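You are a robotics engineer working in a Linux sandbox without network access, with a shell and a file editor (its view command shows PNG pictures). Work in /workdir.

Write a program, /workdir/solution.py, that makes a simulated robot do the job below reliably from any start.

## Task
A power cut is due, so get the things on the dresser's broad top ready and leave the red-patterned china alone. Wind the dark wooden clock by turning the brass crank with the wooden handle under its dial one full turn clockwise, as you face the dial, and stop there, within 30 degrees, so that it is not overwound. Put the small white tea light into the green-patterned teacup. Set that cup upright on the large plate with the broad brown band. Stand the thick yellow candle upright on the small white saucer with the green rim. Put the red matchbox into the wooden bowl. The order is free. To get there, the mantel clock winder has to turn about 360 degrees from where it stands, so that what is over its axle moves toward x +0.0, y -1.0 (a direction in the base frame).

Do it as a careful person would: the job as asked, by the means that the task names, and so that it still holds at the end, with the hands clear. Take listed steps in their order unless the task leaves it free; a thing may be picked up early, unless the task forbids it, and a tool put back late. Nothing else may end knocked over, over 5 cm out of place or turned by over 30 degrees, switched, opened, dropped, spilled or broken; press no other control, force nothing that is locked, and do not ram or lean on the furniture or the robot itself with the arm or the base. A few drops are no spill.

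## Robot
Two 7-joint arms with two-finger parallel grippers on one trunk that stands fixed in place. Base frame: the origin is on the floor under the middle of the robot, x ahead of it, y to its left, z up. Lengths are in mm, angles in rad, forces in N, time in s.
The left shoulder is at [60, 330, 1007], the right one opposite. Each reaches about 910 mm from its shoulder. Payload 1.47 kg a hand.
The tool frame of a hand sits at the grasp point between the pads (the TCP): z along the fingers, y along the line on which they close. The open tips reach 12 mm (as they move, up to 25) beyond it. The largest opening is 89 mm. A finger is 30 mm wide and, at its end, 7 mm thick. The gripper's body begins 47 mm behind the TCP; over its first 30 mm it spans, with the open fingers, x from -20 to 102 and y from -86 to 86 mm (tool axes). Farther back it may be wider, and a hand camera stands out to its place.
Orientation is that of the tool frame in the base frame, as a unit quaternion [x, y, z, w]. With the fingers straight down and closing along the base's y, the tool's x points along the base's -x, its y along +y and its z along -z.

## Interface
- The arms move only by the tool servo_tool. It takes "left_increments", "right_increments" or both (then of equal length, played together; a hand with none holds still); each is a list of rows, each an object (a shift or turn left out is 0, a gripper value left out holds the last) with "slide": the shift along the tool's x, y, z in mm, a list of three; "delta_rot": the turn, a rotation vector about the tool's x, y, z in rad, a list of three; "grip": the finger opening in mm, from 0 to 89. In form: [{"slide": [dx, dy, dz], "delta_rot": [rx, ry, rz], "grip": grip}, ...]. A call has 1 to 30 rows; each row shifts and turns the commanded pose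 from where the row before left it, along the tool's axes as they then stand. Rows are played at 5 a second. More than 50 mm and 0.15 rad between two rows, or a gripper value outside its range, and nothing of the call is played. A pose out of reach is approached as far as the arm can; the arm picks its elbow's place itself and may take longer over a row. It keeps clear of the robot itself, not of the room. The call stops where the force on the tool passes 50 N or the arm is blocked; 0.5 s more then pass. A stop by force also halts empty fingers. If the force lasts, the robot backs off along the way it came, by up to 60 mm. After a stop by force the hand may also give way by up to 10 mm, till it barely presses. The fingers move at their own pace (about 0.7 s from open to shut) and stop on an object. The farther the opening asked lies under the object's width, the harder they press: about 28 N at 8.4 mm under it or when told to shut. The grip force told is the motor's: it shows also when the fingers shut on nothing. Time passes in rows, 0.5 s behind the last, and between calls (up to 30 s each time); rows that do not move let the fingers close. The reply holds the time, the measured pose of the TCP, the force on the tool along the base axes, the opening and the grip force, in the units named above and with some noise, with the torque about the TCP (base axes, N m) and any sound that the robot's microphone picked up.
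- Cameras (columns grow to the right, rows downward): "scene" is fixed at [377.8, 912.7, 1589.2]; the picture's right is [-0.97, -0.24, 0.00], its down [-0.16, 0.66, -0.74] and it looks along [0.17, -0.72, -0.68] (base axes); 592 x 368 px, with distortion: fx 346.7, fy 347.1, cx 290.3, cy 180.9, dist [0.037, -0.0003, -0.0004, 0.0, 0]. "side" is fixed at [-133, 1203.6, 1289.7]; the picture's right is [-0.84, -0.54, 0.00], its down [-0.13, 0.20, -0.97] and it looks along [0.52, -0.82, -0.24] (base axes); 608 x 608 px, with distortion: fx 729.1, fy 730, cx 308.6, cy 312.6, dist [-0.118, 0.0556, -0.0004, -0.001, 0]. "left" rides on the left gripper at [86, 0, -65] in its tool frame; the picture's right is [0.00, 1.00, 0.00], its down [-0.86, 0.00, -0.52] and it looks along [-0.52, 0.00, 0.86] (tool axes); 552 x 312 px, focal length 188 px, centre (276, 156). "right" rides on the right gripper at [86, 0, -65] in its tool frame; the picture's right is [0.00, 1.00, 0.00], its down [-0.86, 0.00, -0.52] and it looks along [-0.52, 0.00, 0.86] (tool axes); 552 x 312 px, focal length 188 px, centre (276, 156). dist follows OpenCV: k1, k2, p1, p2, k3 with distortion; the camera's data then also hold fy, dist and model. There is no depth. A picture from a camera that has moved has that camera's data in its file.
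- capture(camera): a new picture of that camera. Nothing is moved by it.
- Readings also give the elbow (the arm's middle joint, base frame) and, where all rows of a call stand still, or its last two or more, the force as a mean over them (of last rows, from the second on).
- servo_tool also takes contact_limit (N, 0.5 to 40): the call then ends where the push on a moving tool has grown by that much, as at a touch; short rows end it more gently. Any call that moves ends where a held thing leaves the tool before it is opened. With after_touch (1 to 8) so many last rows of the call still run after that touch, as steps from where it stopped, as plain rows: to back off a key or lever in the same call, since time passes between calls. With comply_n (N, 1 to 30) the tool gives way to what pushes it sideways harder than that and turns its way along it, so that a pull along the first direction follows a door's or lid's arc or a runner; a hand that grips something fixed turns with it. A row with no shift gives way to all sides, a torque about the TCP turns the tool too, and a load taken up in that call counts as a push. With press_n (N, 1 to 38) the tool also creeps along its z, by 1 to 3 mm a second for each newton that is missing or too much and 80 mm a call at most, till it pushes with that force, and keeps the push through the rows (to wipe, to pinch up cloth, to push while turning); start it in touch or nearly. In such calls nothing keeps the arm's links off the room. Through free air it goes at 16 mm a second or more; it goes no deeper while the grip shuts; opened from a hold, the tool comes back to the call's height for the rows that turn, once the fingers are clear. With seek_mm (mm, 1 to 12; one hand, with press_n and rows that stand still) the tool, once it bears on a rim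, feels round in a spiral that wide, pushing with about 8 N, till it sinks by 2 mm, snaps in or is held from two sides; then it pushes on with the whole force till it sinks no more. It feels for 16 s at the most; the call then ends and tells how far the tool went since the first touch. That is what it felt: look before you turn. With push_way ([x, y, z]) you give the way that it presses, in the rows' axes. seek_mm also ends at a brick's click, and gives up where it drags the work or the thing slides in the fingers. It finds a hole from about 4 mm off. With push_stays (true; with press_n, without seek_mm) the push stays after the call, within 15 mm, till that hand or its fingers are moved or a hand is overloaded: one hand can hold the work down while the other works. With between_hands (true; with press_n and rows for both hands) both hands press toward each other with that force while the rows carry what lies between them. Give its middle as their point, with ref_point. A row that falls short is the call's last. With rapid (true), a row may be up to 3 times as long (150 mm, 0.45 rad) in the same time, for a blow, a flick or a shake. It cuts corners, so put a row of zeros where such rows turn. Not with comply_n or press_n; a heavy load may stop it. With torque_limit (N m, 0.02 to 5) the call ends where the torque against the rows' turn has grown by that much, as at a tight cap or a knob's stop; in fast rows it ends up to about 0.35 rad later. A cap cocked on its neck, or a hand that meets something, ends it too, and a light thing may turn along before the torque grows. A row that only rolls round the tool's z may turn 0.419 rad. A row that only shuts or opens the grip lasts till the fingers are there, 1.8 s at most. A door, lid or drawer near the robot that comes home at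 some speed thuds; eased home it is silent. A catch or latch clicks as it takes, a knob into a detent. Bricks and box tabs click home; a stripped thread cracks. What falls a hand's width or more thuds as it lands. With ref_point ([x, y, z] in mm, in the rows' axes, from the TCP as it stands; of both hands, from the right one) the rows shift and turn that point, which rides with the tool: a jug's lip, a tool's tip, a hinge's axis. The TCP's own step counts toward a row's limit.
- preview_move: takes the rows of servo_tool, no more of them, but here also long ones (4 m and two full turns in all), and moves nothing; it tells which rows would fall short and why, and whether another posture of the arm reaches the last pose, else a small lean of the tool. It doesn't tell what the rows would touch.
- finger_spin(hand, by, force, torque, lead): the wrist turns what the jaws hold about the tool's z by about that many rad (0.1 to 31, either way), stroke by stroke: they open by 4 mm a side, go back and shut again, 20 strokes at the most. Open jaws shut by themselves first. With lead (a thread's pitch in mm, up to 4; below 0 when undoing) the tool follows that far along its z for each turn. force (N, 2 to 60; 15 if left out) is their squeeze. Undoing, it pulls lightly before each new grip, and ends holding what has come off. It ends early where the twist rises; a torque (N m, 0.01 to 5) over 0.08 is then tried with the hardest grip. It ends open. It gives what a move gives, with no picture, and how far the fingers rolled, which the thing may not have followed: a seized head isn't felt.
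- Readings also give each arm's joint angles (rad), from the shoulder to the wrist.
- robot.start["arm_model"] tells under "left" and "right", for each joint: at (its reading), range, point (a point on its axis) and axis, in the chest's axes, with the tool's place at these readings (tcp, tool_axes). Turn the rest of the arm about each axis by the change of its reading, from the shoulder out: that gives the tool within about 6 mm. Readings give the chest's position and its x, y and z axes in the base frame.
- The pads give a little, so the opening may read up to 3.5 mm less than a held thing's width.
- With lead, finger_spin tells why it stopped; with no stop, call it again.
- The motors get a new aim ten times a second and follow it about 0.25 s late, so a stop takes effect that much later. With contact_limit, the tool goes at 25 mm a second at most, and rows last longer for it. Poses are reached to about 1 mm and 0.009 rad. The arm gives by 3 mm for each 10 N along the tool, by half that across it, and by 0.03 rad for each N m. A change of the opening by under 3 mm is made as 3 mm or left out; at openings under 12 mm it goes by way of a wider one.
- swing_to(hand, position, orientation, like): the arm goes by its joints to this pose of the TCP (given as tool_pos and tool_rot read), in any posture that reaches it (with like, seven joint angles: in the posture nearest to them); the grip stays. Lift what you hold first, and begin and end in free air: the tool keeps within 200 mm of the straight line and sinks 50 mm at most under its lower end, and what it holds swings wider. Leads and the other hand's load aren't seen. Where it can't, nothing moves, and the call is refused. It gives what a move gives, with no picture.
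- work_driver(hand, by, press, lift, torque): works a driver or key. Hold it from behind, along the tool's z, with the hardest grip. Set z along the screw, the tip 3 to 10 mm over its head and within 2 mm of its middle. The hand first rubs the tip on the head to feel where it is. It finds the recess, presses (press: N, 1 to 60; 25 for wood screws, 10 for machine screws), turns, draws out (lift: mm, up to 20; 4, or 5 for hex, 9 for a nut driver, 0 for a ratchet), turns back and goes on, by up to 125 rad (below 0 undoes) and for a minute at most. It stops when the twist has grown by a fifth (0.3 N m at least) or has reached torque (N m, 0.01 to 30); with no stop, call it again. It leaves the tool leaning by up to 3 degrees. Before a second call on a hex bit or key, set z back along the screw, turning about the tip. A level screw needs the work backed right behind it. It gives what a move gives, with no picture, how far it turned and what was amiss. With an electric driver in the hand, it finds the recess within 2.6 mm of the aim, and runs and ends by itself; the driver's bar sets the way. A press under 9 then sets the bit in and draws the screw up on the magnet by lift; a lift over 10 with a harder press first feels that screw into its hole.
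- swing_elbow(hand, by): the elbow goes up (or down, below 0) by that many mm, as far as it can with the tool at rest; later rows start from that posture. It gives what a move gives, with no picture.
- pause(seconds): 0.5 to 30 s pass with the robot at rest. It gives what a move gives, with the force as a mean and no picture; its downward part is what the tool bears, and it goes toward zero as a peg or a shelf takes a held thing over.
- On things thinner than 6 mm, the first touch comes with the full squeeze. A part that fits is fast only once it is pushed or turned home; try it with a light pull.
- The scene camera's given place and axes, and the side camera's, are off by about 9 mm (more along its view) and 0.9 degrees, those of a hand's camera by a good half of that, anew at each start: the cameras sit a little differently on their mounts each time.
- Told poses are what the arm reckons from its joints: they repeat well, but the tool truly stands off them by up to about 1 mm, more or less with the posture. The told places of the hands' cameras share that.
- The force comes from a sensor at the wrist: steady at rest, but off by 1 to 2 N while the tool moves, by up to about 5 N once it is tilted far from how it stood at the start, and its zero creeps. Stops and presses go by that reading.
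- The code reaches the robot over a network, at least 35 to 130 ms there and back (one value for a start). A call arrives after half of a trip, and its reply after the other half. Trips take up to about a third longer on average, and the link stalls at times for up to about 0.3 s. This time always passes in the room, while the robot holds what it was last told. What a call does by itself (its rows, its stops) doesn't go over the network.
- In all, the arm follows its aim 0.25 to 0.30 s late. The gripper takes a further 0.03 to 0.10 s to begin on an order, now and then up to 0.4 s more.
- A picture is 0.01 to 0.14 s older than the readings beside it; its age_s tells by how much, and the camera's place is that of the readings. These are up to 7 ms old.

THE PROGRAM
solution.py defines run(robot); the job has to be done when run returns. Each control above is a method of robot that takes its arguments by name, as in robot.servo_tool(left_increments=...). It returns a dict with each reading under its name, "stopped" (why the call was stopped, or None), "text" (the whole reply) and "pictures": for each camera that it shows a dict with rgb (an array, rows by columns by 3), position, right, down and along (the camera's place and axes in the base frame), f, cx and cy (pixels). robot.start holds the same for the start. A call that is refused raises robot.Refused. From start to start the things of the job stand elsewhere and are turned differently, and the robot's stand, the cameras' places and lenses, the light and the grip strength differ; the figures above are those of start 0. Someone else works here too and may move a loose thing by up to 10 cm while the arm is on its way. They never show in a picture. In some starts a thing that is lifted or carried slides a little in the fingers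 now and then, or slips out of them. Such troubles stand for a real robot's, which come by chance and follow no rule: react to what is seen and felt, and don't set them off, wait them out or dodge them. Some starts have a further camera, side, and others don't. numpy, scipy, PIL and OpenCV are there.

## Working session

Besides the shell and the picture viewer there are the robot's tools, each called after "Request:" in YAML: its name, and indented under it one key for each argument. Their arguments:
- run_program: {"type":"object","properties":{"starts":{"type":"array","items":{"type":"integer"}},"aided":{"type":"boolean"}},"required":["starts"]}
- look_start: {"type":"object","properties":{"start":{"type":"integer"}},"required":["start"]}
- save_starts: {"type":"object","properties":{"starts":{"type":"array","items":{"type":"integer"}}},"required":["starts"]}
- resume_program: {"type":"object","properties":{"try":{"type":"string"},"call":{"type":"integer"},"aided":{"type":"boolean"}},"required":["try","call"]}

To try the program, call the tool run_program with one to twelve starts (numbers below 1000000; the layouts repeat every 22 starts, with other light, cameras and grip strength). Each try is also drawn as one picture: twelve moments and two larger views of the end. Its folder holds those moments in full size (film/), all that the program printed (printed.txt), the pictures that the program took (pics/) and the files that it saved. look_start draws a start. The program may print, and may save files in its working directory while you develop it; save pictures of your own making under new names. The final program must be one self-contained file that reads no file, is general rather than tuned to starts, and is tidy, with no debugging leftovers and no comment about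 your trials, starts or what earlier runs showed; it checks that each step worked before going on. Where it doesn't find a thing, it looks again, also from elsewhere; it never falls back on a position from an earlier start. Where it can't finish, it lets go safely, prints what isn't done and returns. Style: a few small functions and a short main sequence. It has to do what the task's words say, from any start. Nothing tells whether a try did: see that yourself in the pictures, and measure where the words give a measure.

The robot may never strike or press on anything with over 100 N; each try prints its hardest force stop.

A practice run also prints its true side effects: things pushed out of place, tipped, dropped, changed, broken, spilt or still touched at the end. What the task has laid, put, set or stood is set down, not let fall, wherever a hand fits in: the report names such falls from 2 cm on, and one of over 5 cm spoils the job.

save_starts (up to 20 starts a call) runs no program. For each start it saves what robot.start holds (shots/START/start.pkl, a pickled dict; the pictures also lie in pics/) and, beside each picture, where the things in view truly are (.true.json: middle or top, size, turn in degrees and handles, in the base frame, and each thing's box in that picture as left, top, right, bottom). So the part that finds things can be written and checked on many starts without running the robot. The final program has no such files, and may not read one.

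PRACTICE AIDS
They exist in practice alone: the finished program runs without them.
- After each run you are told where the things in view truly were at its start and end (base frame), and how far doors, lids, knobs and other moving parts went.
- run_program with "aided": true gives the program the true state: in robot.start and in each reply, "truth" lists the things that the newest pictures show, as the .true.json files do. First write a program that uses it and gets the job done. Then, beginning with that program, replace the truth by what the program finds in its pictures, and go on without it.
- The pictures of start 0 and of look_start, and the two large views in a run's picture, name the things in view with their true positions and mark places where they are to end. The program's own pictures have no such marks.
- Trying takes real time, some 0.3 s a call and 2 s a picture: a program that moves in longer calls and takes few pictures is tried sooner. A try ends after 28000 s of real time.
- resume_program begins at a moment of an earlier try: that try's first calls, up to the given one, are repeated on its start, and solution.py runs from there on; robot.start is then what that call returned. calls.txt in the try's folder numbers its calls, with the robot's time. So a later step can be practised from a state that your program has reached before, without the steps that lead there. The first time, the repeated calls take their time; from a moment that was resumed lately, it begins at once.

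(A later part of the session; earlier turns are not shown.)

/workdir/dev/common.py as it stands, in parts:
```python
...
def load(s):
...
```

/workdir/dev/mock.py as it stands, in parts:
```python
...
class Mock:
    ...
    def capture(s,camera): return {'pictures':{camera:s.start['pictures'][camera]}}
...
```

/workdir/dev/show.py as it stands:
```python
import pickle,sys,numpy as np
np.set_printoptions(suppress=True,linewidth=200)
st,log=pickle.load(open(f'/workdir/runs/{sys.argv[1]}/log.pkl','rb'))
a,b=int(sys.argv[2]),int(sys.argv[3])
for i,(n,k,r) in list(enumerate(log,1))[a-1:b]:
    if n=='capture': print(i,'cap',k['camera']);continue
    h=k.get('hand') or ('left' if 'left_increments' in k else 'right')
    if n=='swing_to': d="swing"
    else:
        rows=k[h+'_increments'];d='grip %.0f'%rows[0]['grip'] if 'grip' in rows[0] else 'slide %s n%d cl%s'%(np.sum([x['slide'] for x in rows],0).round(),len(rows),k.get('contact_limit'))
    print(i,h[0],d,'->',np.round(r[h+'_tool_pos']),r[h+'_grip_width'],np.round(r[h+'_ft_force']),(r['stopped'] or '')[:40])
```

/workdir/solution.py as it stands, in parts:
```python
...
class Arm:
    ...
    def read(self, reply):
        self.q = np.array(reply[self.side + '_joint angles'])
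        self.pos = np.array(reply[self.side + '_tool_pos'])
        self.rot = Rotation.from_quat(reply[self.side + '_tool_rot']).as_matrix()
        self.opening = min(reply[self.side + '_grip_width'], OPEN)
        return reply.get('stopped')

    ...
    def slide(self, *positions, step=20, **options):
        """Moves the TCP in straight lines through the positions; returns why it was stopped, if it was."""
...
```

Request:
run_program:
  starts: [45,54,55,56,57,58,59,60,61,62,63,64]
  aided: true

```text
start 45: the program ran to its end; ended at 282 s after 173 calls; force stops 0; side effects: none; picture: runs/016_start45/film.png
truly, at the start (base frame, mm): mantel clock winder middle [826.0, 72.0, 951.0], turned to 0.0 degrees (shut 0.0, open 360.0); tea light middle [793.0, -178.0, 907.0], turned 71.0 degrees; teacup middle [621.0, -278.0, 932.0], turned -35.0 degrees; brown-rimmed plate middle [689.0, -476.0, 908.0], turned 43.0 degrees; candle middle [393.0, -527.0, 945.0], turned 156.0 degrees; saucer middle [612.0, -272.0, 905.0], turned -37.0 degrees; matchbox middle [534.0, -580.0, 908.0], turned 91.0 degrees; wooden dish middle [899.0, -320.0, 923.0], turned -128.0 degrees
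truly, at the end (base frame, mm): mantel clock winder middle [828.0, 73.0, 951.0], turned to 364.7 degrees (shut 0.0, open 360.0); tea light middle [690.0, -477.0, 918.0], turned 10.0 degrees; teacup middle [697.0, -486.0, 932.0], turned -55.0 degrees; brown-rimmed plate middle [689.0, -476.0, 908.0], turned 43.0 degrees; candle middle [613.0, -271.0, 949.0], turned -161.0 degrees; saucer middle [612.0, -272.0, 905.0], turned -37.0 degrees; matchbox middle [899.0, -319.0, 916.0], turned 180.0 degrees; wooden dish middle [899.0, -320.0, 923.0], turned -128.0 degrees
truly, parts that move: mantel clock winder turns from 0 (shut) to 360 (open) degrees: 0 at the start, 0 to 364.7 on the way, 364.7 at the end; dresser left drawer slides from 0 (shut) to 336 (open) mm: 0 at the start, 0 to 0 on the way, 0 at the end; dresser right drawer slides from 0 (shut) to 336 (open) mm: 0 at the start, 0 to 0 on the way, 0 at the end; dresser right glass door turns from 0 (shut) to 100 (open) degrees: 0 at the start, 0 to 0 on the way, 0 at the end
tea light: the tea light is not where it was
   swing off [ 0.06  0.56  0.11 -0.54  0.07 -0.05 -0.55]
   stop 35 swing_to None stopped (right hand): the held thing left the tool; the commanded pose is now the measured one
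tea light: the right arm was stopped: stopped (right hand): the held thing left the tool; the commanded pose is now the measured one
tea light: slipped out of the fingers
   cup share 63 0.61 err [1.5 0.2] 1.36
candle: the saucer is not where it was
All done.
calls 173 real 305 cpu 39

start 54: the program ran to its end; ended at 254 s after 148 calls; force stops 0; side effects: none; picture: runs/016_start54/film.png
truly, at the start (base frame, mm): mantel clock winder middle [708.0, 24.0, 951.0], turned to 0.0 degrees (shut 0.0, open 360.0); tea light middle [606.0, -265.0, 907.0], turned -135.0 degrees; teacup middle [503.0, -326.0, 932.0], turned -35.0 degrees; brown-rimmed plate middle [366.0, -506.0, 908.0], turned 38.0 degrees; candle middle [211.0, -643.0, 945.0], turned -116.0 degrees; saucer middle [494.0, -320.0, 905.0], turned -37.0 degrees; matchbox middle [531.0, -687.0, 908.0], turned 69.0 degrees; wooden dish middle [791.0, -518.0, 923.0], turned -41.0 degrees
truly, at the end (base frame, mm): mantel clock winder middle [707.0, 23.0, 951.0], turned to 355.3 degrees (shut 0.0, open 360.0); tea light middle [367.0, -506.0, 918.0], turned 175.0 degrees; teacup middle [376.0, -512.0, 932.0], turned -37.0 degrees; brown-rimmed plate middle [366.0, -506.0, 908.0], turned 38.0 degrees; candle middle [494.0, -319.0, 949.0], turned -4.0 degrees; saucer middle [494.0, -320.0, 905.0], turned -37.0 degrees; matchbox middle [792.0, -519.0, 916.0], turned 150.0 degrees; wooden dish middle [791.0, -518.0, 923.0], turned -40.0 degrees; teacup middle [486.0, -800.0, 1202.0], turned -165.0 degrees; saucer middle [497.0, -797.0, 1176.0], turned -116.0 degrees
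truly, parts that move: mantel clock winder turns from 0 (shut) to 360 (open) degrees: 0 at the start, 0 to 355.3 on the way, 355.3 at the end; dresser right drawer slides from 0 (shut) to 336 (open) mm: 0 at the start, 0 to 0 on the way, 0 at the end; dresser left drawer slides from 0 (shut) to 336 (open) mm: 0 at the start, 0 to 0 on the way, 0 at the end
tea light: the cup is not where it was
matchbox: the right arm refused a move: it found no way there; nothing moved
All done.
calls 147 real 291 cpu 40

start 55: the program ran to its end; ended at 317 s after 188 calls; force stops 0; side effects: none; picture: runs/016_start55/film.png
truly, at the start (base frame, mm): mantel clock winder middle [484.0, 505.0, 951.0], turned to 0.0 degrees (shut 0.0, open 360.0); tea light middle [552.0, 247.0, 907.0], turned 68.0 degrees; teacup middle [586.0, 112.0, 932.0], turned 10.0 degrees; brown-rimmed plate middle [848.0, -69.0, 908.0], turned -119.0 degrees; candle middle [694.0, -326.0, 945.0], turned -168.0 degrees; saucer middle [575.0, 110.0, 905.0], turned 8.0 degrees; matchbox middle [650.0, -237.0, 908.0], turned 176.0 degrees; wooden dish middle [879.0, 299.0, 923.0], turned 79.0 degrees; mantel clock middle [580.0, 505.0, 1022.0], turned -90.0 degrees
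truly, at the end (base frame, mm): mantel clock winder middle [484.0, 503.0, 951.0], turned to 355.3 degrees (shut 0.0, open 360.0); tea light middle [849.0, -67.0, 918.0], turned 88.0 degrees; teacup middle [859.0, -70.0, 932.0], turned -14.0 degrees; brown-rimmed plate middle [848.0, -69.0, 908.0], turned -119.0 degrees; candle middle [577.0, 110.0, 949.0], turned -129.0 degrees; saucer middle [575.0, 110.0, 905.0], turned 8.0 degrees; matchbox middle [880.0, 301.0, 916.0], turned -170.0 degrees; wooden dish middle [879.0, 299.0, 923.0], turned 79.0 degrees
truly, parts that move: mantel clock winder turns from 0 (shut) to 360 (open) degrees: 0 at the start, 0 to 355.3 on the way, 355.3 at the end; dresser left drawer slides from 0 (shut) to 336 (open) mm: 0 at the start, 0 to 0 on the way, 0 at the end; dresser right drawer slides from 0 (shut) to 336 (open) mm: 0 at the start, 0 to 0 on the way, 0 at the end
   find 19 vase 4 25 False err [6.0, 230.0, 0.0] score 0.85
   cup share 32 0.75 err [-0.9  3.4] 1.57
   swing off [-0.02  0.    0.08 -0.01  0.32  0.   -0.3 ]
candle: the saucer is not where it was
   swing off [ 0.16 -0.   -0.24  0.03 -0.41  0.01  0.39]
   crank 90 79
All done.
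calls 188 real 359 cpu 39

start 56: the program ran to its end; ended at 356 s after 215 calls; force stops 0; side effects: none; picture: runs/016_start56/film.png
truly, at the start (base frame, mm): mantel clock winder middle [484.0, 297.0, 951.0], turned to 0.0 degrees (shut 0.0, open 360.0); tea light middle [529.0, 99.0, 907.0], turned 66.0 degrees; teacup middle [586.0, -96.0, 932.0], turned 10.0 degrees; brown-rimmed plate middle [650.0, -263.0, 908.0], turned 0.0 degrees; candle middle [564.0, -429.0, 945.0], turned -129.0 degrees; saucer middle [575.0, -98.0, 905.0], turned 8.0 degrees; matchbox middle [821.0, -349.0, 908.0], turned -122.0 degrees; wooden dish middle [868.0, 87.0, 923.0], turned -2.0 degrees; mantel clock middle [580.0, 297.0, 1022.0], turned -90.0 degrees; pencil middle [702.0, 217.0, 993.0], turned 180.0 degrees; pencil middle [715.0, 204.0, 993.0], turned -90.0 degrees; pencil middle [715.0, 230.0, 993.0], turned 90.0 degrees; pencil middle [728.0, 217.0, 993.0], turned 0.0 degrees; pencil vase middle [715.0, 217.0, 963.0], turned 0.0 degrees
truly, at the end (base frame, mm): mantel clock winder middle [484.0, 295.0, 952.0], turned to 354.2 degrees (shut 0.0, open 360.0); tea light middle [648.0, -262.0, 918.0], turned -64.0 degrees; teacup middle [660.0, -265.0, 932.0], turned -11.0 degrees; brown-rimmed plate middle [650.0, -263.0, 908.0], turned 0.0 degrees; candle middle [576.0, -97.0, 949.0], turned -78.0 degrees; saucer middle [575.0, -98.0, 905.0], turned 8.0 degrees; matchbox middle [869.0, 86.0, 916.0], turned -70.0 degrees; wooden dish middle [868.0, 87.0, 923.0], turned -2.0 degrees
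truly, parts that move: mantel clock winder turns from 0 (shut) to 360 (open) degrees: 0 at the start, 0 to 354.2 on the way, 354.2 at the end; dresser right drawer slides from 0 (shut) to 336 (open) mm: 0 at the start, 0 to 0 on the way, 0 at the end; dresser left drawer slides from 0 (shut) to 336 (open) mm: 0 at the start, 0 to 0 on the way, 0 at the end
   plan 41 matchbox right 35 60 1.8 relay
   plan 55 matchbox right 25 60 1.0 relay
   plan 69 matchbox left 55 60 4.6 
   stop 154 servo_tool 10 stopped in row 20 (right hand): the force on the tool changed by as much as was asked; the commanded pose now 
clock: the fingers were stopped
All done.
calls 214 real 379 cpu 47

start 57: the program ran to its end; ended at 242 s after 140 calls; force stops 0; side effects: none; picture: runs/016_start57/film.png
truly, at the start (base frame, mm): mantel clock winder middle [772.0, 88.0, 951.0], turned to 0.0 degrees (shut 0.0, open 360.0); tea light middle [665.0, -74.0, 907.0], turned -82.0 degrees; teacup middle [566.0, -262.0, 932.0], turned -35.0 degrees; brown-rimmed plate middle [477.0, -439.0, 908.0], turned -45.0 degrees; candle middle [236.0, -515.0, 945.0], turned -51.0 degrees; saucer middle [557.0, -256.0, 905.0], turned -37.0 degrees; matchbox middle [574.0, -547.0, 908.0], turned 59.0 degrees; wooden dish middle [794.0, -353.0, 923.0], turned -179.0 degrees; teacup middle [557.0, -729.0, 1202.0], turned -165.0 degrees; saucer middle [568.0, -726.0, 1176.0], turned -116.0 degrees; teacup middle [660.0, -627.0, 1202.0], turned -162.0 degrees; saucer middle [670.0, -624.0, 1176.0], turned -125.0 degrees; teacup middle [762.0, -524.0, 1202.0], turned -165.0 degrees; saucer middle [773.0, -521.0, 1176.0], turned -73.0 degrees
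truly, at the end (base frame, mm): mantel clock winder middle [775.0, 91.0, 952.0], turned to 370.1 degrees (shut 0.0, open 360.0); tea light middle [478.0, -439.0, 918.0], turned 178.0 degrees; teacup middle [489.0, -445.0, 932.0], turned -29.0 degrees; brown-rimmed plate middle [477.0, -439.0, 908.0], turned -45.0 degrees; candle middle [557.0, -255.0, 949.0], turned 8.0 degrees; saucer middle [557.0, -256.0, 905.0], turned -37.0 degrees; matchbox middle [794.0, -353.0, 916.0], turned 70.0 degrees; wooden dish middle [794.0, -353.0, 923.0], turned -179.0 degrees; teacup middle [557.0, -729.0, 1202.0], turned -165.0 degrees; saucer middle [568.0, -726.0, 1176.0], turned -116.0 degrees
truly, parts that move: mantel clock winder turns from 0 (shut) to 360 (open) degrees: 0 at the start, 0 to 370.1 on the way, 370.1 at the end; dresser right drawer slides from 0 (shut) to 336 (open) mm: 0 at the start, 0 to 0 on the way, 0 at the end; dresser right glass door turns from 0 (shut) to 100 (open) degrees: 0 at the start, 0 to 0 on the way, 0 at the end; dresser left drawer slides from 0 (shut) to 336 (open) mm: 0 at the start, 0 to 0 on the way, 0 at the end
   find 16 matchbox 4 25 True err [4.0, -3.0, 0.0] score 1.16
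   cup share 30 0.69 err [-1.9  0.1] 1.35
tea light: the cup is not where it was
   cup share 32 0.69 err [-2.  -1.4] 1.31
   find 32 cup 1 120 True err [-2.0, -1.0, 0.0] score 1.31
matchbox: the bowl is not where it was
candle: the saucer is not where it was
All done.
calls 140 real 269 cpu 35

start 58: the program ran to its end; ended at 305 s after 177 calls; force stops 0; side effects: none; picture: runs/016_start58/film.png
truly, at the start (base frame, mm): mantel clock winder middle [520.0, 430.0, 951.0], turned to 0.0 degrees (shut 0.0, open 360.0); tea light middle [510.0, 312.0, 907.0], turned 4.0 degrees; teacup middle [622.0, 37.0, 932.0], turned 10.0 degrees; brown-rimmed plate middle [832.0, -93.0, 908.0], turned 96.0 degrees; candle middle [556.0, -236.0, 945.0], turned -131.0 degrees; saucer middle [611.0, 35.0, 905.0], turned 8.0 degrees; matchbox middle [550.0, -327.0, 908.0], turned -97.0 degrees; wooden dish middle [911.0, 255.0, 923.0], turned -4.0 degrees; mantel clock middle [616.0, 430.0, 1022.0], turned -90.0 degrees
truly, at the end (base frame, mm): mantel clock winder middle [520.0, 427.0, 952.0], turned to 353.8 degrees (shut 0.0, open 360.0); tea light middle [830.0, -92.0, 918.0], turned 0.0 degrees; teacup middle [840.0, -99.0, 932.0], turned -35.0 degrees; brown-rimmed plate middle [832.0, -93.0, 908.0], turned 96.0 degrees; candle middle [610.0, 36.0, 949.0], turned -92.0 degrees; saucer middle [611.0, 35.0, 905.0], turned 8.0 degrees; matchbox middle [912.0, 255.0, 916.0], turned -70.0 degrees; wooden dish middle [911.0, 255.0, 923.0], turned -4.0 degrees
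truly, parts that move: mantel clock winder turns from 0 (shut) to 360 (open) degrees: 0 at the start, 0 to 353.8 on the way, 353.8 at the end; dresser left drawer slides from 0 (shut) to 336 (open) mm: 0 at the start, 0 to 0 on the way, 0 at the end; dresser right drawer slides from 0 (shut) to 336 (open) mm: 0 at the start, 0 to 0 on the way, 0 at the end
   plan 18 tea light left 5 38.0 4.2 
   plan 38 matchbox left 55 60 5.4 
matchbox: no clear way for the left arm
matchbox: no clear way for the left arm
All done.
calls 177 real 352 cpu 48

start 59: the program ran to its end; ended at 302 s after 176 calls; force stops 0; side effects: none; picture: runs/016_start59/film.png
truly, at the start (base frame, mm): mantel clock winder middle [449.0, 430.0, 951.0], turned to 0.0 degrees (shut 0.0, open 360.0); tea light middle [525.0, 217.0, 907.0], turned 89.0 degrees; teacup middle [551.0, 37.0, 932.0], turned 10.0 degrees; brown-rimmed plate middle [615.0, -130.0, 908.0], turned 0.0 degrees; candle middle [554.0, -321.0, 945.0], turned -132.0 degrees; saucer middle [540.0, 35.0, 905.0], turned 8.0 degrees; matchbox middle [840.0, -230.0, 908.0], turned 59.0 degrees; wooden dish middle [753.0, 188.0, 923.0], turned -65.0 degrees; mantel clock middle [545.0, 430.0, 1022.0], turned -90.0 degrees; pencil middle [667.0, 350.0, 993.0], turned 180.0 degrees; pencil middle [680.0, 337.0, 993.0], turned -90.0 degrees; pencil middle [680.0, 363.0, 993.0], turned 90.0 degrees; pencil middle [693.0, 350.0, 993.0], turned 0.0 degrees
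truly, at the end (base frame, mm): mantel clock winder middle [449.0, 425.0, 952.0], turned to 348.0 degrees (shut 0.0, open 360.0); tea light middle [616.0, -130.0, 918.0], turned 157.0 degrees; teacup middle [627.0, -129.0, 932.0], turned 4.0 degrees; brown-rimmed plate middle [615.0, -130.0, 908.0], turned 0.0 degrees; candle middle [539.0, 36.0, 949.0], turned -92.0 degrees; saucer middle [540.0, 35.0, 905.0], turned 8.0 degrees; matchbox middle [752.0, 189.0, 916.0], turned 130.0 degrees; wooden dish middle [753.0, 188.0, 923.0], turned -65.0 degrees; mantel clock middle [545.0, 430.0, 1022.0], turned -90.0 degrees
truly, parts that move: mantel clock winder turns from 0 (shut) to 360 (open) degrees: 0 at the start, 0 to 348 on the way, 348 at the end; dresser left drawer slides from 0 (shut) to 336 (open) mm: 0 at the start, 0 to 0 on the way, 0 at the end; dresser right drawer slides from 0 (shut) to 336 (open) mm: 0 at the start, 0 to 0 on the way, 0 at the end
   find 20 saucer 4 25 True err [-1.0, 12.0, 0.0] score 1.23
   find 51 matchbox 1 120 True err [5.0, -1.0, 0.0] score 1.63
matchbox: the matchbox is not where it was
matchbox: the matchbox is not where it was
candle: the saucer is not where it was
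All done.
calls 176 real 326 cpu 40

start 60: the program ran to its end; ended at 269 s after 158 calls; force stops 0; side effects: none; picture: runs/016_start60/film.png
truly, at the start (base frame, mm): mantel clock winder middle [524.0, 530.0, 951.0], turned to 0.0 degrees (shut 0.0, open 360.0); tea light middle [510.0, 370.0, 907.0], turned 160.0 degrees; teacup middle [626.0, 137.0, 932.0], turned 10.0 degrees; brown-rimmed plate middle [690.0, -30.0, 908.0], turned 0.0 degrees; candle middle [515.0, -169.0, 945.0], turned -174.0 degrees; saucer middle [615.0, 135.0, 905.0], turned 8.0 degrees; matchbox middle [686.0, -209.0, 908.0], turned -33.0 degrees; wooden dish middle [929.0, 168.0, 923.0], turned -68.0 degrees
truly, at the end (base frame, mm): mantel clock winder middle [524.0, 527.0, 952.0], turned to 352.4 degrees (shut 0.0, open 360.0); tea light middle [691.0, -31.0, 918.0], turned 137.0 degrees; teacup middle [702.0, -36.0, 932.0], turned -20.0 degrees; brown-rimmed plate middle [690.0, -30.0, 908.0], turned 0.0 degrees; candle middle [614.0, 135.0, 949.0], turned -134.0 degrees; saucer middle [615.0, 135.0, 905.0], turned 8.0 degrees; matchbox middle [935.0, 165.0, 916.0], turned -9.0 degrees; wooden dish middle [929.0, 168.0, 923.0], turned -68.0 degrees
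truly, parts that move: mantel clock winder turns from 0 (shut) to 360 (open) degrees: 0 at the start, 0 to 352.4 on the way, 352.4 at the end; dresser right glass door turns from 0 (shut) to 100 (open) degrees: 0 at the start, 0 to 0 on the way, 0 at the end; dresser left drawer slides from 0 (shut) to 336 (open) mm: 0 at the start, 0 to 0 on the way, 0 at the end; dresser right drawer slides from 0 (shut) to 336 (open) mm: 0 at the start, 0 to 0 on the way, 0 at the end
   find 22 matchbox 4 25 True err [1.0, 1.0, 0.0] score 1.19
   find 29 tea light 1 120 True err [0.0, -2.0, 0.0] score 1.3
   plan 41 matchbox left 55 37 5.8 
All done.
calls 158 real 303 cpu 38

start 61: the program ran to its end; ended at 303 s after 160 calls; force stops 0; side effects: none; picture: runs/016_start61/film.png
truly, at the start (base frame, mm): mantel clock winder middle [643.0, -106.0, 951.0], turned to 0.0 degrees (shut 0.0, open 360.0); tea light middle [575.0, -312.0, 907.0], turned -109.0 degrees; teacup middle [438.0, -456.0, 932.0], turned -35.0 degrees; brown-rimmed plate middle [365.0, -619.0, 908.0], turned -45.0 degrees; candle middle [192.0, -537.0, 945.0], turned -43.0 degrees; saucer middle [429.0, -450.0, 905.0], turned -37.0 degrees; matchbox middle [448.0, -757.0, 908.0], turned 154.0 degrees; wooden dish middle [713.0, -471.0, 923.0], turned -47.0 degrees; teacup middle [553.0, -733.0, 1202.0], turned -162.0 degrees; saucer middle [564.0, -730.0, 1176.0], turned -125.0 degrees; teacup middle [656.0, -630.0, 1202.0], turned -165.0 degrees; saucer middle [666.0, -628.0, 1176.0], turned -73.0 degrees; teacup middle [451.0, -835.0, 1202.0], turned -165.0 degrees; saucer middle [461.0, -833.0, 1176.0], turned -116.0 degrees
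truly, at the end (base frame, mm): mantel clock winder middle [644.0, -105.0, 951.0], turned to 364.6 degrees (shut 0.0, open 360.0); tea light middle [367.0, -621.0, 918.0], turned -82.0 degrees; teacup middle [364.0, -633.0, 932.0], turned -101.0 degrees; brown-rimmed plate middle [365.0, -619.0, 908.0], turned -45.0 degrees; candle middle [429.0, -447.0, 949.0], turned 117.0 degrees; saucer middle [429.0, -450.0, 905.0], turned -37.0 degrees; matchbox middle [714.0, -469.0, 916.0], turned 150.0 degrees; wooden dish middle [713.0, -471.0, 923.0], turned -47.0 degrees; teacup middle [451.0, -835.0, 1202.0], turned -165.0 degrees; saucer middle [461.0, -833.0, 1176.0], turned -116.0 degrees; teacup middle [553.0, -733.0, 1202.0], turned -162.0 degrees; saucer middle [564.0, -730.0, 1176.0], turned -125.0 degrees
truly, parts that move: mantel clock winder turns from 0 (shut) to 360 (open) degrees: 0 at the start, 0 to 364.6 on the way, 364.6 at the end; dresser right drawer slides from 0 (shut) to 336 (open) mm: 0 at the start, 0 to 0 on the way, 0 at the end; dresser left drawer slides from 0 (shut) to 336 (open) mm: 0 at the start, 0 to 0 on the way, 0 at the end
   find 12 matchbox 4 25 False err [-5.0, -6.0, 0.0] score 0.47
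   find 12 matchbox 4 None False err [-5.0, -7.0, 0.0] score 0.47
matchbox: the bowl is not where it was
   find 84 plate 1 120 True err [2.0, -2.0, 0.0] score 0.8
candle: the saucer is not where it was
   find 116 clock 1 120 True err [4.0, 3.0, 0.0] score 1.65
   find 156 bowl 3 25 True err [-2.0, -3.0, 0.0] score 1.34
All done.
calls 160 real 369 cpu 63

start 62: the program ran to its end; ended at 323 s after 179 calls; force stops 0; side effects: none; picture: runs/016_start62/film.png
truly, at the start (base frame, mm): mantel clock winder middle [690.0, 7.0, 951.0], turned to 0.0 degrees (shut 0.0, open 360.0); tea light middle [564.0, -264.0, 907.0], turned 70.0 degrees; teacup middle [485.0, -344.0, 932.0], turned -35.0 degrees; brown-rimmed plate middle [488.0, -622.0, 908.0], turned 128.0 degrees; candle middle [211.0, -638.0, 945.0], turned -56.0 degrees; saucer middle [476.0, -337.0, 905.0], turned -37.0 degrees; matchbox middle [403.0, -760.0, 908.0], turned -59.0 degrees; wooden dish middle [841.0, -459.0, 923.0], turned 92.0 degrees; teacup middle [589.0, -698.0, 1202.0], turned -162.0 degrees; saucer middle [600.0, -694.0, 1176.0], turned -125.0 degrees; teacup middle [691.0, -595.0, 1202.0], turned -165.0 degrees; drinking glass middle [559.0, -636.0, 1520.0], turned -121.0 degrees; teacup middle [486.0, -800.0, 1202.0], turned -165.0 degrees; saucer middle [702.0, -592.0, 1176.0], turned -73.0 degrees; saucer middle [497.0, -797.0, 1176.0], turned -116.0 degrees; drinking glass middle [499.0, -696.0, 1520.0], turned -108.0 degrees
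truly, at the end (base frame, mm): mantel clock winder middle [694.0, 10.0, 952.0], turned to 371.5 degrees (shut 0.0, open 360.0); tea light middle [489.0, -629.0, 918.0], turned 15.0 degrees; teacup middle [498.0, -636.0, 932.0], turned -37.0 degrees; brown-rimmed plate middle [488.0, -622.0, 908.0], turned 128.0 degrees; candle middle [477.0, -340.0, 949.0], turned 33.0 degrees; saucer middle [476.0, -337.0, 905.0], turned -37.0 degrees; matchbox middle [842.0, -465.0, 916.0], turned -40.0 degrees; wooden dish middle [841.0, -459.0, 923.0], turned 92.0 degrees; teacup middle [486.0, -800.0, 1202.0], turned -165.0 degrees; saucer middle [497.0, -797.0, 1176.0], turned -116.0 degrees; drinking glass middle [439.0, -756.0, 1520.0], turned -111.0 degrees
truly, parts that move: mantel clock winder turns from 0 (shut) to 360 (open) degrees: 0 at the start, 0 to 371.5 on the way, 371.5 at the end; dresser right drawer slides from 0 (shut) to 336 (open) mm: 0 at the start, 0 to 0 on the way, 0 at the end; dresser left drawer slides from 0 (shut) to 336 (open) mm: 0 at the start, 0 to 0 on the way, 0 at the end; dresser right glass door turns from 0 (shut) to 100 (open) degrees: 0 at the start, 0 to 0 on the way, 0 at the end
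   find 15 matchbox 4 25 True err [3.0, -3.0, 0.0] score 1.18
   find 23 tea light 1 120 True err [5.0, 0.0, 0.0] score 1.7
   cup share 31 0.75 err [-0.7 -4.6] 1.44
   find 31 cup 1 120 True err [-1.0, -5.0, 0.0] score 1.44
   plan 37 matchbox right 50 37 4.6 
   find 68 cup 1 120 True err [2.0, -4.0, 0.0] score 1.57
   find 79 plate 1 120 True err [1.0, -6.0, 0.0] score 1.49
   find 84 cup 1 120 True err [2.0, -5.0, 0.0] score 1.54
   find 91 candle 1 120 True err [-4.0, -3.0, 0.0] score 1.58
   find 150 matchbox 3 25 False err [4.0, -2.0, 0.0] score 1.11
   find 150 matchbox 3 None False err [4.0, -2.0, 0.0] score 1.11
   find 163 matchbox 3 None False err [2.0, -9.0, 0.0] score 0.96
All done.
calls 179 real 353 cpu 56

start 63: the program ran to its end; ended at 295 s after 175 calls; force stops 0; side effects: none; picture: runs/016_start63/film.png
truly, at the start (base frame, mm): mantel clock winder middle [606.0, -484.0, 951.0], turned to 0.0 degrees (shut 0.0, open 360.0); tea light middle [380.0, -618.0, 907.0], turned 60.0 degrees; teacup middle [213.0, -586.0, 932.0], turned -80.0 degrees; brown-rimmed plate middle [56.0, -809.0, 908.0], turned -85.0 degrees; candle middle [-226.0, -692.0, 945.0], turned 171.0 degrees; saucer middle [211.0, -575.0, 905.0], turned -82.0 degrees; matchbox middle [-9.0, -624.0, 908.0], turned 117.0 degrees; wooden dish middle [433.0, -900.0, 923.0], turned 151.0 degrees
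truly, at the end (base frame, mm): mantel clock winder middle [604.0, -484.0, 951.0], turned to 355.0 degrees (shut 0.0, open 360.0); tea light middle [57.0, -810.0, 918.0], turned 1.0 degrees; teacup middle [56.0, -822.0, 932.0], turned -97.0 degrees; brown-rimmed plate middle [56.0, -809.0, 908.0], turned -85.0 degrees; candle middle [215.0, -574.0, 949.0], turned -69.0 degrees; saucer middle [211.0, -575.0, 905.0], turned -82.0 degrees; matchbox middle [433.0, -901.0, 916.0], turned 90.0 degrees; wooden dish middle [433.0, -900.0, 923.0], turned 151.0 degrees; teacup middle [168.0, -909.0, 1202.0], turned 150.0 degrees; saucer middle [177.0, -915.0, 1176.0], turned -118.0 degrees; teacup middle [23.0, -910.0, 1202.0], turned 153.0 degrees; teacup middle [312.0, -910.0, 1202.0], turned 154.0 degrees; egg cup middle [229.0, -850.0, 1495.0], turned 180.0 degrees; saucer middle [32.0, -915.0, 1176.0], turned -170.0 degrees; saucer middle [322.0, -915.0, 1176.0], turned -117.0 degrees; egg cup middle [299.0, -850.0, 1495.0], turned 180.0 degrees
truly, parts that move: mantel clock winder turns from 0 (shut) to 360 (open) degrees: 0 at the start, 0 to 355 on the way, 355 at the end; dresser left drawer slides from 0 (shut) to 336 (open) mm: 0 at the start, 0 to 0 on the way, 0 at the end; dresser right drawer slides from 0 (shut) to 336 (open) mm: 0 at the start, 0 to 0 on the way, 0 at the end
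   find 22 vase 4 25 False err [-0.0, 3.0, 0.0] score 0.99
   find 22 vase 4 None True err [-465.0, 238.0, 0.0] score 1.16
   plan 42 matchbox right 15 60 1.1 relay
   plan 75 cup right 0 75.0 0.3 relay
   find 171 vase 3 25 False err [-461.0, 226.0, 0.0] score -0.07
All done.
calls 174 real 348 cpu 50

start 64: the program ran to its end; ended at 569 s after 345 calls; force stops 0; side effects: green cup tipped; teacup was let fall 2 cm into its place; picture: runs/016_start64/film.png
truly, at the start (base frame, mm): mantel clock winder middle [621.0, -63.0, 951.0], turned to 0.0 degrees (shut 0.0, open 360.0); tea light middle [515.0, -233.0, 907.0], turned 11.0 degrees; teacup middle [415.0, -414.0, 932.0], turned -35.0 degrees; brown-rimmed plate middle [342.0, -577.0, 908.0], turned -45.0 degrees; candle middle [170.0, -648.0, 945.0], turned -135.0 degrees; saucer middle [406.0, -407.0, 905.0], turned -37.0 degrees; matchbox middle [425.0, -737.0, 908.0], turned 102.0 degrees; wooden dish middle [708.0, -498.0, 923.0], turned 95.0 degrees; teacup middle [589.0, -698.0, 1202.0], turned -162.0 degrees; saucer middle [600.0, -694.0, 1176.0], turned -125.0 degrees; teacup middle [691.0, -595.0, 1202.0], turned -165.0 degrees; saucer middle [702.0, -592.0, 1176.0], turned -73.0 degrees; teacup middle [486.0, -800.0, 1202.0], turned -165.0 degrees; saucer middle [497.0, -797.0, 1176.0], turned -116.0 degrees; pencil middle [718.0, -293.0, 993.0], turned -135.0 degrees; pencil middle [718.0, -274.0, 993.0], turned 135.0 degrees
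truly, at the end (base frame, mm): mantel clock winder middle [620.0, -64.0, 951.0], turned to 357.3 degrees (shut 0.0, open 360.0); tea light middle [337.0, -617.0, 911.0], turned 92.0 degrees; teacup middle [363.0, -559.0, 936.0], turned -20.0 degrees; brown-rimmed plate middle [342.0, -577.0, 908.0], turned -45.0 degrees; candle middle [170.0, -648.0, 945.0], turned -135.0 degrees; saucer middle [406.0, -407.0, 905.0], turned -37.0 degrees; matchbox middle [709.0, -498.0, 916.0], turned 150.0 degrees; wooden dish middle [708.0, -498.0, 923.0], turned 95.0 degrees; teacup middle [486.0, -800.0, 1202.0], turned -165.0 degrees; saucer middle [497.0, -797.0, 1176.0], turned -116.0 degrees
truly, parts that move: mantel clock winder turns from 0 (shut) to 360 (open) degrees: 0 at the start, 0 to 357.3 on the way, 357.3 at the end; dresser right drawer slides from 0 (shut) to 336 (open) mm: 0 at the start, 0 to 0 on the way, 0 at the end; dresser left drawer slides from 0 (shut) to 336 (open) mm: 0 at the start, 0 to 0 on the way, 0 at the end
3.0, 6.0] score 1.57
cup: the cup is not where it was
   handle off 207 -38
   find 207 cup 1 120 True err [73.0, 110.0, 6.0] score 1.64
cup: the cup is not where it was
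candle: the saucer is not free
candle: the saucer is not free
candle: the saucer is not free
candle: the saucer is not free
candle: the saucer is not free
candle: the saucer is not free
candle: the saucer is not free
candle: the saucer is not free
candle: the saucer is not free
   find 253 cup 3 25 False err [49.0, 135.0, 10.0] score 1.03
   find 253 cup 3 None False err [-13.0, 24.0, 10.0] score 1.28
   find 259 cup 3 None False err [39.0, 161.0, 10.0] score 1.26
   find 268 cup 3 None False err [2.0, 3.0, 10.0] score 1.28
   handle off 280 -38
   find 280 cup 3 None True err [-1.0, -6.0, 10.0] score 1.32
   handle off 283 -38
   find 283 cup 1 120 True err [55.0, 83.0, 6.0] score 1.57
cup: the cup is not where it was
   handle off 286 -38
   find 286 cup 1 120 True err [73.0, 110.0, 6.0] score 1.63
cup: the cup is not where it was
   handle off 289 -38
   find 289 cup 1 120 True err [75.0, 116.0, 6.0] score 1.51
   handle off 291 -38
   find 291 cup 1 120 True err [46.0, 9.0, 10.0] score 1.4
cup: the cup is not where it was
   handle off 294 -35
   find 294 cup 1 120 True err [68.0, 87.0, 6.0] score 1.63
cup: the cup is not where it was
   handle off 297 -35
   find 297 cup 1 120 True err [75.0, 110.0, 6.0] score 1.56
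cup: the cup is not where it was
   handle off 300 -35
   find 300 cup 1 120 True err [76.0, 117.0, 6.0] score 1.49
   find 302 cup 1 120 False err [84.0, 115.0, 6.0] score 1.21
cup: the cup is not in sight
   find 312 cup 3 None False err [50.0, 161.0, 10.0] score 1.25
   find 319 cup 3 None False err [-13.0, 24.0, 10.0] score 1.27
   handle off 330 -35
   handle off 333 -35
   find 333 cup 1 120 True err [56.0, 85.0, 6.0] score 1.56
cup: the cup is not where it was
   handle off 336 -35
   find 336 cup 1 120 True err [74.0, 114.0, 6.0] score 1.6
cup: the cup is not where it was
   handle off 339 -35
   find 339 cup 1 120 True err [76.0, 118.0, 6.0] score 1.48
   find 341 cup 1 120 False err [85.0, 116.0, 6.0] score 1.24
cup: the cup is not in sight
candle: the saucer is not free
candle: the saucer is not free
candle: the saucer is not free
candle: the saucer is not free
candle: the saucer is not free
candle: the saucer is not free
candle: the saucer is not free
candle: the saucer is not free
candle: the saucer is not free
Not done: cup, candle
calls 344 real 1030 cpu 109
```

```bash
cd /workdir/dev && head -22 ../runs/016_start64/printed.txt | cut -c1-170; python show.py 016_start64 56 100
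```

```text
   find 15 matchbox 4 25 False err [3.0, -3.0, 0.0] score 1.11
   find 15 matchbox 4 None False err [3.0, -3.0, 0.0] score 1.11
matchbox: the bowl is not where it was
   stop 80 swing_to None stopped (right hand): the held thing left the tool; the commanded pose is now the measured one
cup: the right arm was stopped: stopped (right hand): the held thing left the tool; the commanded pose is now the measured one
cup: slipped out of the fingers
   find 103 cup 3 None False err [-6.0, -8.0, 10.0] score 1.21
   find 110 cup 3 None False err [5.0, 2.0, 10.0] score 1.27
   handle off 121 -38
   find 121 cup 3 None True err [-3.0, -6.0, 10.0] score 1.33
   handle off 124 -38
   find 124 cup 1 120 True err [55.0, 82.0, 6.0] score 1.57
cup: the cup is not where it was
   handle off 127 -38
   find 127 cup 1 120 True err [73.0, 110.0, 6.0] score 1.63
cup: the cup is not where it was
   handle off 130 -38
   find 130 cup 1 120 True err [78.0, 114.0, 6.0] score 1.5
   find 132 cup 1 120 False err [83.0, 114.0, 6.0] score 1.22
cup: the cup is not in sight
   find 142 cup 3 None False err [41.0, 162.0, 10.0] score 1.23
   find 150 cup 3 None False err [3.0, 3.0, 10.0] score 1.27
56 r slide [ 15.   0. -18.] n4 clNone -> [ 422. -728.  955.] 36.9 [-0. -1. -1.] 
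57 r swing -> [ 509. -587.  992.] 36.9 [ 0. -0. -1.] 
58 r swing -> [ 617. -487.  993.] 36.9 [-0. -0. -1.] 
59 r swing -> [ 713. -498.  987.] 36.9 [ 0. -1. -1.] 
60 r swing -> [ 707. -496.  987.] 36.9 [ 0. -0. -0.] 
61 cap right
62 r swing -> [ 700. -494.  987.] 36.9 [ 0. -0. -1.] 
63 cap right
64 r slide [ 1. -0.  0.] n1 clNone -> [ 702. -494.  988.] 36.9 [ 0. -0. -1.] 
65 r slide [-38.   0.  45.] n20 cl3 -> [ 701. -494.  939.] 36.9 [ 0. -0. -1.] stopped in row 19 (right hand): the forc
66 r grip 47 -> [ 701. -494.  939.] 46.8 [-0. -0. -1.] 
67 r slide [ -0.   0. -70.] n6 clNone -> [ 661. -471.  992.] 46.8 [ 0. -0. -1.] 
68 cap right
69 r swing -> [ 541. -472. 1006.] 46.8 [ 0. -1. -1.] 
70 r swing -> [ 406. -408. 1024.] 46.8 [ 0. -0. -0.] 
71 r grip 89 -> [ 406. -408. 1024.] 88.9 [ 0. -0. -1.] 
72 cap right
73 r slide [-1.  1. 35.] n7 cl4 -> [ 405. -408.  989.] 88.9 [-0.  0. -1.] 
74 cap right
75 r slide [ 2.  1. 35.] n7 cl4 -> [ 407. -410.  954.] 88.9 [-0.  0. -0.] 
76 r grip 63 -> [ 407. -410.  954.] 76.4 [-1. -0.  0.] 
77 r slide [  0.  -0. -24.] n4 clNone -> [ 406. -410.  979.] 76.4 [-0. -0. -2.] 
78 cap right
79 r swing -> [ 397. -450.  980.] 76.4 [-0. -0. -2.] 
80 r swing -> [ 353. -567.  986.] 62.9 [-0. -0. -0.] stopped (right hand): the held thing lef
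81 r swing -> [ 275. -582. 1121.] 62.9 [-0. -0. -1.] 
82 r swing -> [ 175. -529. 1237.] 62.9 [-0. -0. -0.] 
83 l swing -> [ 434.  443. 1289.] 88.9 [-0.  0.  0.] 
84 l swing -> [ 545.  146. 1368.] 88.9 [-0.  0.  0.] 
85 l swing -> [ 546. -150. 1239.] 88.9 [-0. -0.  0.] 
86 l swing -> [ 314. -416. 1055.] 88.9 [-0.  0.  0.] 
87 cap left
88 l swing -> [ 402. -307. 1131.] 88.9 [0. 0. 0.] 
89 l swing -> [ 592.   70. 1188.] 88.9 [0. 0. 0.] 
90 l swing -> [ 464.  422. 1226.] 88.9 [0. 0. 0.] 
91 l swing -> [ 173.  499. 1242.] 88.9 [0. 0. 0.] 
92 l swing -> [ 176.  529. 1238.] 88.9 [0. 0. 0.] 
93 r swing -> [ 199. -546. 1133.] 62.9 [ 0. -0. -1.] 
94 r swing -> [ 199. -577. 1055.] 62.9 [-0. -1. -1.] 
95 r grip 89 -> [ 199. -577. 1055.] 88.9 [-0. -1. -1.] 
96 cap right
97 r swing -> [ 197. -549. 1134.] 88.9 [-0. -0. -1.] 
98 r swing -> [ 175. -529. 1237.] 88.9 [-0. -0. -0.] 
99 l swing -> [ 439.  476. 1244.] 88.9 [0. 0. 0.] 
100 l swing -> [ 607.  192. 1243.] 88.9 [-0.  0.  0.] 
```

View /workdir/runs/016_start64/film.png

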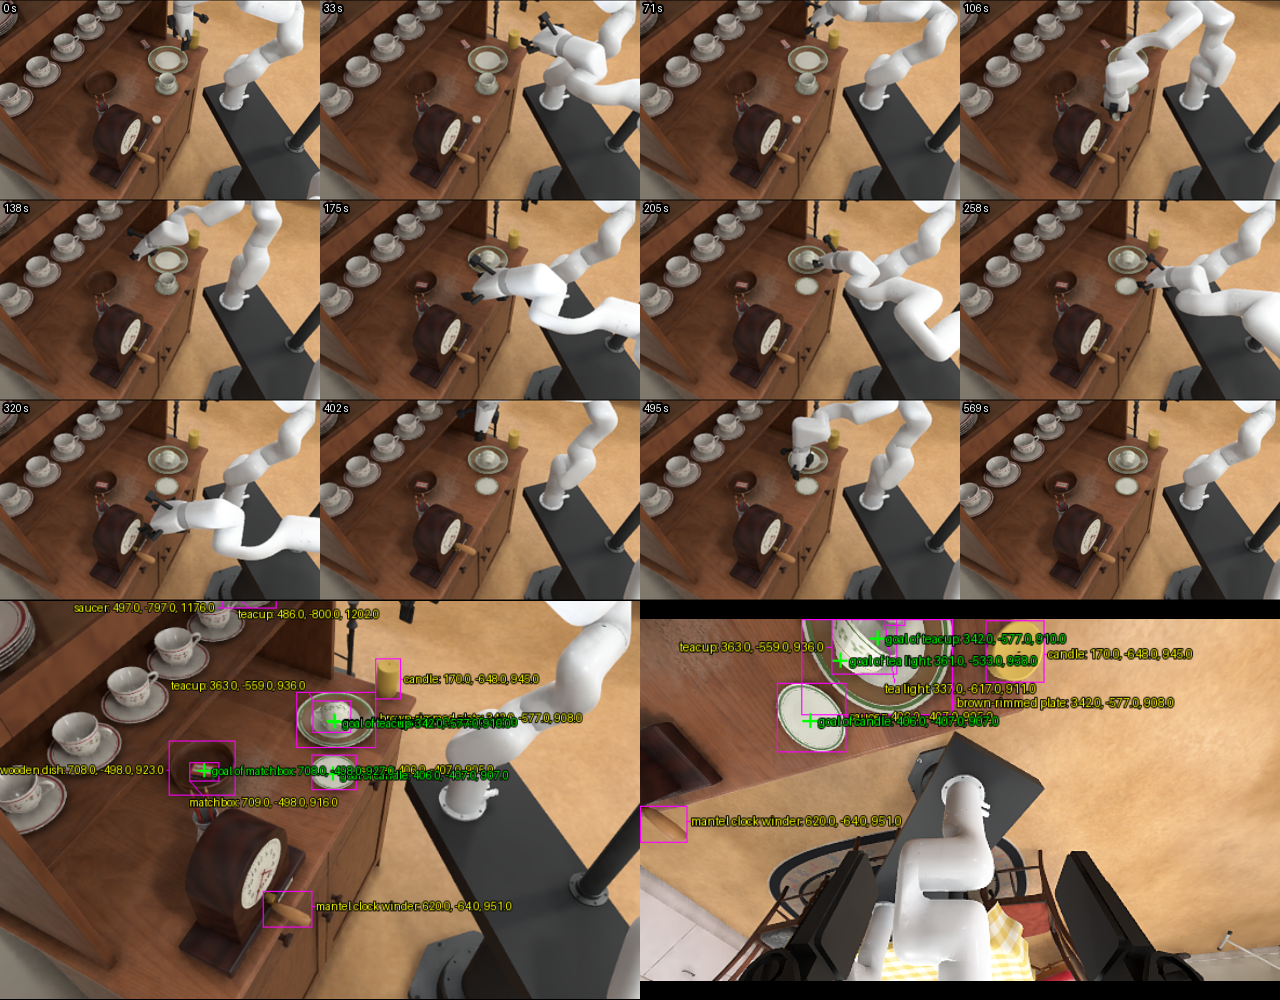

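```bash
cd /workdir/dev && python - <<'E'
import pickle,glob,numpy as np
from scipy.spatial.transform import Rotation as R
np.set_printoptions(suppress=True,linewidth=200)
rows=[]
for f in sorted(glob.glob('/workdir/runs/01*/log.pkl')):
    st,log=pickle.load(open(f,'rb'));prev=st;t0=None
    for i,(n,k,r) in enumerate(log,1):
        if n=='capture':continue
        h=k.get('hand') or ('left' if 'left_increments' in k else 'right')
        d=np.linalg.norm(np.subtract(r[h+'_tool_pos'],prev[h+'_tool_pos']));dt=r['t']-prev['t']
        dq=abs(np.subtract(r[h+'_joint angles'],prev[h+'_joint angles'])).max()
        if prev[h+'_finger_force']<8 and r[h+'_finger_force']>8:t0=r['t'];z0=r[h+'_tool_pos'][2]
        if 'left the tool' in (r.get('stopped') or ''):print(f.split('/')[-2],i,n,'w',prev[h+'_grip_width'],'d',round(d),'dt',round(dt,1),'since grip',round(r['t']-t0,1),'dz',round(r[h+'_tool_pos'][2]-z0),'tilt',round(np.degrees(np.arccos(-R.from_quat(r[h+'_tool_rot']).as_matrix()[2,2]))))
        elif n=='swing_to' and prev[h+'_finger_force']>8 and log[i-2][0]=='swing_to':rows.append((d,dq,dt))
        prev=r
a=np.array(rows)
for lo,hi in((0,.05),(.05,.1),(.1,.2),(.2,.3),(.3,.45),(.45,.6),(.6,.8),(.8,3)):
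    m=(a[:,1]>=lo)&(a[:,1]<hi);print(lo,hi,m.sum(),np.median(a[m],0).round(2))
E
```

```text
012_start28 56 swing_to w 35.7 d 150 dt 1.5 since grip 4.0 dz 81 tilt 5
012_start28 191 swing_to w 76.8 d 149 dt 1.4 since grip 3.8 dz 31 tilt 15
014_start42 97 swing_to w 59.5 d 53 dt 2.4 since grip 3.8 dz 43 tilt 0
016_start45 35 swing_to w 34.5 d 0 dt 0.6 since grip 2.0 dz 24 tilt 10
016_start64 80 swing_to w 76.4 d 125 dt 1.5 since grip 4.1 dz 31 tilt 1
0 0.05 17 [12.42  0.04  0.9 ]
0.05 0.1 38 [27.03  0.08  1.  ]
0.1 0.2 112 [42.95  0.15  1.  ]
0.2 0.3 105 [68.47  0.24  1.1 ]
0.3 0.45 84 [109.97   0.4    1.3 ]
0.45 0.6 87 [129.14   0.5    1.5 ]
0.6 0.8 63 [144.6    0.68   1.7 ]
0.8 3 55 [150.89   1.35   2.6 ]
```

```bash
cd /workdir && sed -n 74,84p runs/016_start64/calls.txt | cut -c1-150; cp solution.py /tmp/keep_solution.py; cat src/[a-d]_*.py > solution.py; cat >> solution.py <<'E'

def run(robot):
    class A(Arm):
        def __init__(s,robot):s.robot=robot;s.side='right';s.read(robot.start)
    arm=A(robot);print(arm.pos,arm.opening)
    robot.capture(camera='right')
    try:print(arm.slide(np.array([342,-577,arm.pos[2]]),step=8),arm.pos,arm.opening)
    except Setback as e:print(e)
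    robot.capture(camera='right');robot.capture(camera='scene')
E
```

```text
74 159.2 s capture
75 161.8 s servo_tool
76 162.8 s servo_tool
77 164.3 s servo_tool
78 164.4 s capture
79 165.4 s swing_to
80 166.9 s swing_to
81 168.2 s swing_to
82 169.6 s swing_to
83 171.5 s swing_to
84 173.0 s swing_to
```

Request:
resume_program:
  try: "016_start64"
  call: 77

```text
start 64: the program ran to its end; ended at 165 s after 4 calls; force stops 0; side effects: none; picture: runs/017_start64/film.png
truly, at the start (base frame, mm): mantel clock winder middle [621.0, -63.0, 951.0], turned to 0.0 degrees (shut 0.0, open 360.0); tea light middle [515.0, -233.0, 907.0], turned 11.0 degrees; teacup middle [415.0, -414.0, 932.0], turned -35.0 degrees; brown-rimmed plate middle [342.0, -577.0, 908.0], turned -45.0 degrees; candle middle [170.0, -648.0, 945.0], turned -135.0 degrees; saucer middle [406.0, -407.0, 905.0], turned -37.0 degrees; matchbox middle [425.0, -737.0, 908.0], turned 102.0 degrees; wooden dish middle [708.0, -498.0, 923.0], turned 95.0 degrees; teacup middle [589.0, -698.0, 1202.0], turned -162.0 degrees; saucer middle [600.0, -694.0, 1176.0], turned -125.0 degrees; teacup middle [691.0, -595.0, 1202.0], turned -165.0 degrees; saucer middle [702.0, -592.0, 1176.0], turned -73.0 degrees; teacup middle [486.0, -800.0, 1202.0], turned -165.0 degrees; saucer middle [497.0, -797.0, 1176.0], turned -116.0 degrees; pencil middle [718.0, -293.0, 993.0], turned -135.0 degrees; pencil middle [718.0, -274.0, 993.0], turned 135.0 degrees
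truly, at the end (base frame, mm): mantel clock winder middle [621.0, -63.0, 951.0], turned to 0.0 degrees (shut 0.0, open 360.0); tea light middle [370.0, -472.0, 915.0], turned 117.0 degrees; teacup middle [381.0, -476.0, 929.0], turned -21.0 degrees; brown-rimmed plate middle [337.0, -591.0, 908.0], turned -42.0 degrees; candle middle [170.0, -648.0, 945.0], turned -135.0 degrees; saucer middle [408.0, -406.0, 905.0], turned -41.0 degrees; matchbox middle [709.0, -498.0, 916.0], turned 150.0 degrees; wooden dish middle [708.0, -498.0, 923.0], turned 95.0 degrees; dresser right drawer middle [418.0, -548.0, 769.0], slid to 0.0 (shut 0.0, open 336.0); saucer middle [600.0, -694.0, 1176.0], turned -125.0 degrees; teacup middle [589.0, -698.0, 1202.0], turned -162.0 degrees; saucer middle [497.0, -797.0, 1176.0], turned -116.0 degrees; pencil middle [718.0, -293.0, 993.0], turned -135.0 degrees; saucer middle [702.0, -592.0, 1176.0], turned -73.0 degrees; pencil middle [718.0, -274.0, 993.0], turned 135.0 degrees; pencil vase middle [728.0, -283.0, 963.0], turned -45.0 degrees
truly, parts that move: mantel clock winder turns from 0 (shut) to 360 (open) degrees: 0 at the start, 0 to 0 on the way, 0 at the end; dresser right drawer slides from 0 (shut) to 336 (open) mm: 0 at the start, 0 to 0 on the way, 0 at the end; dresser left drawer slides from 0 (shut) to 336 (open) mm: 0 at the start, 0 to 0 on the way, 0 at the end
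[ 406.2 -409.8  978.6] 76.4
stopped in row 10 (right hand): the held thing left the tool; the commanded pose is now the measured one [ 379.2 -482.   978.5] 62.9
```

```bash
cd /workdir && sed -i 's/step=8),arm.pos/step=12),arm.pos/' solution.py && tail -3 solution.py
```

```text
    try:print(arm.slide(np.array([342,-577,arm.pos[2]]),step=12),arm.pos,arm.opening)
    except Setback as e:print(e)
    robot.capture(camera='right');robot.capture(camera='scene')
```

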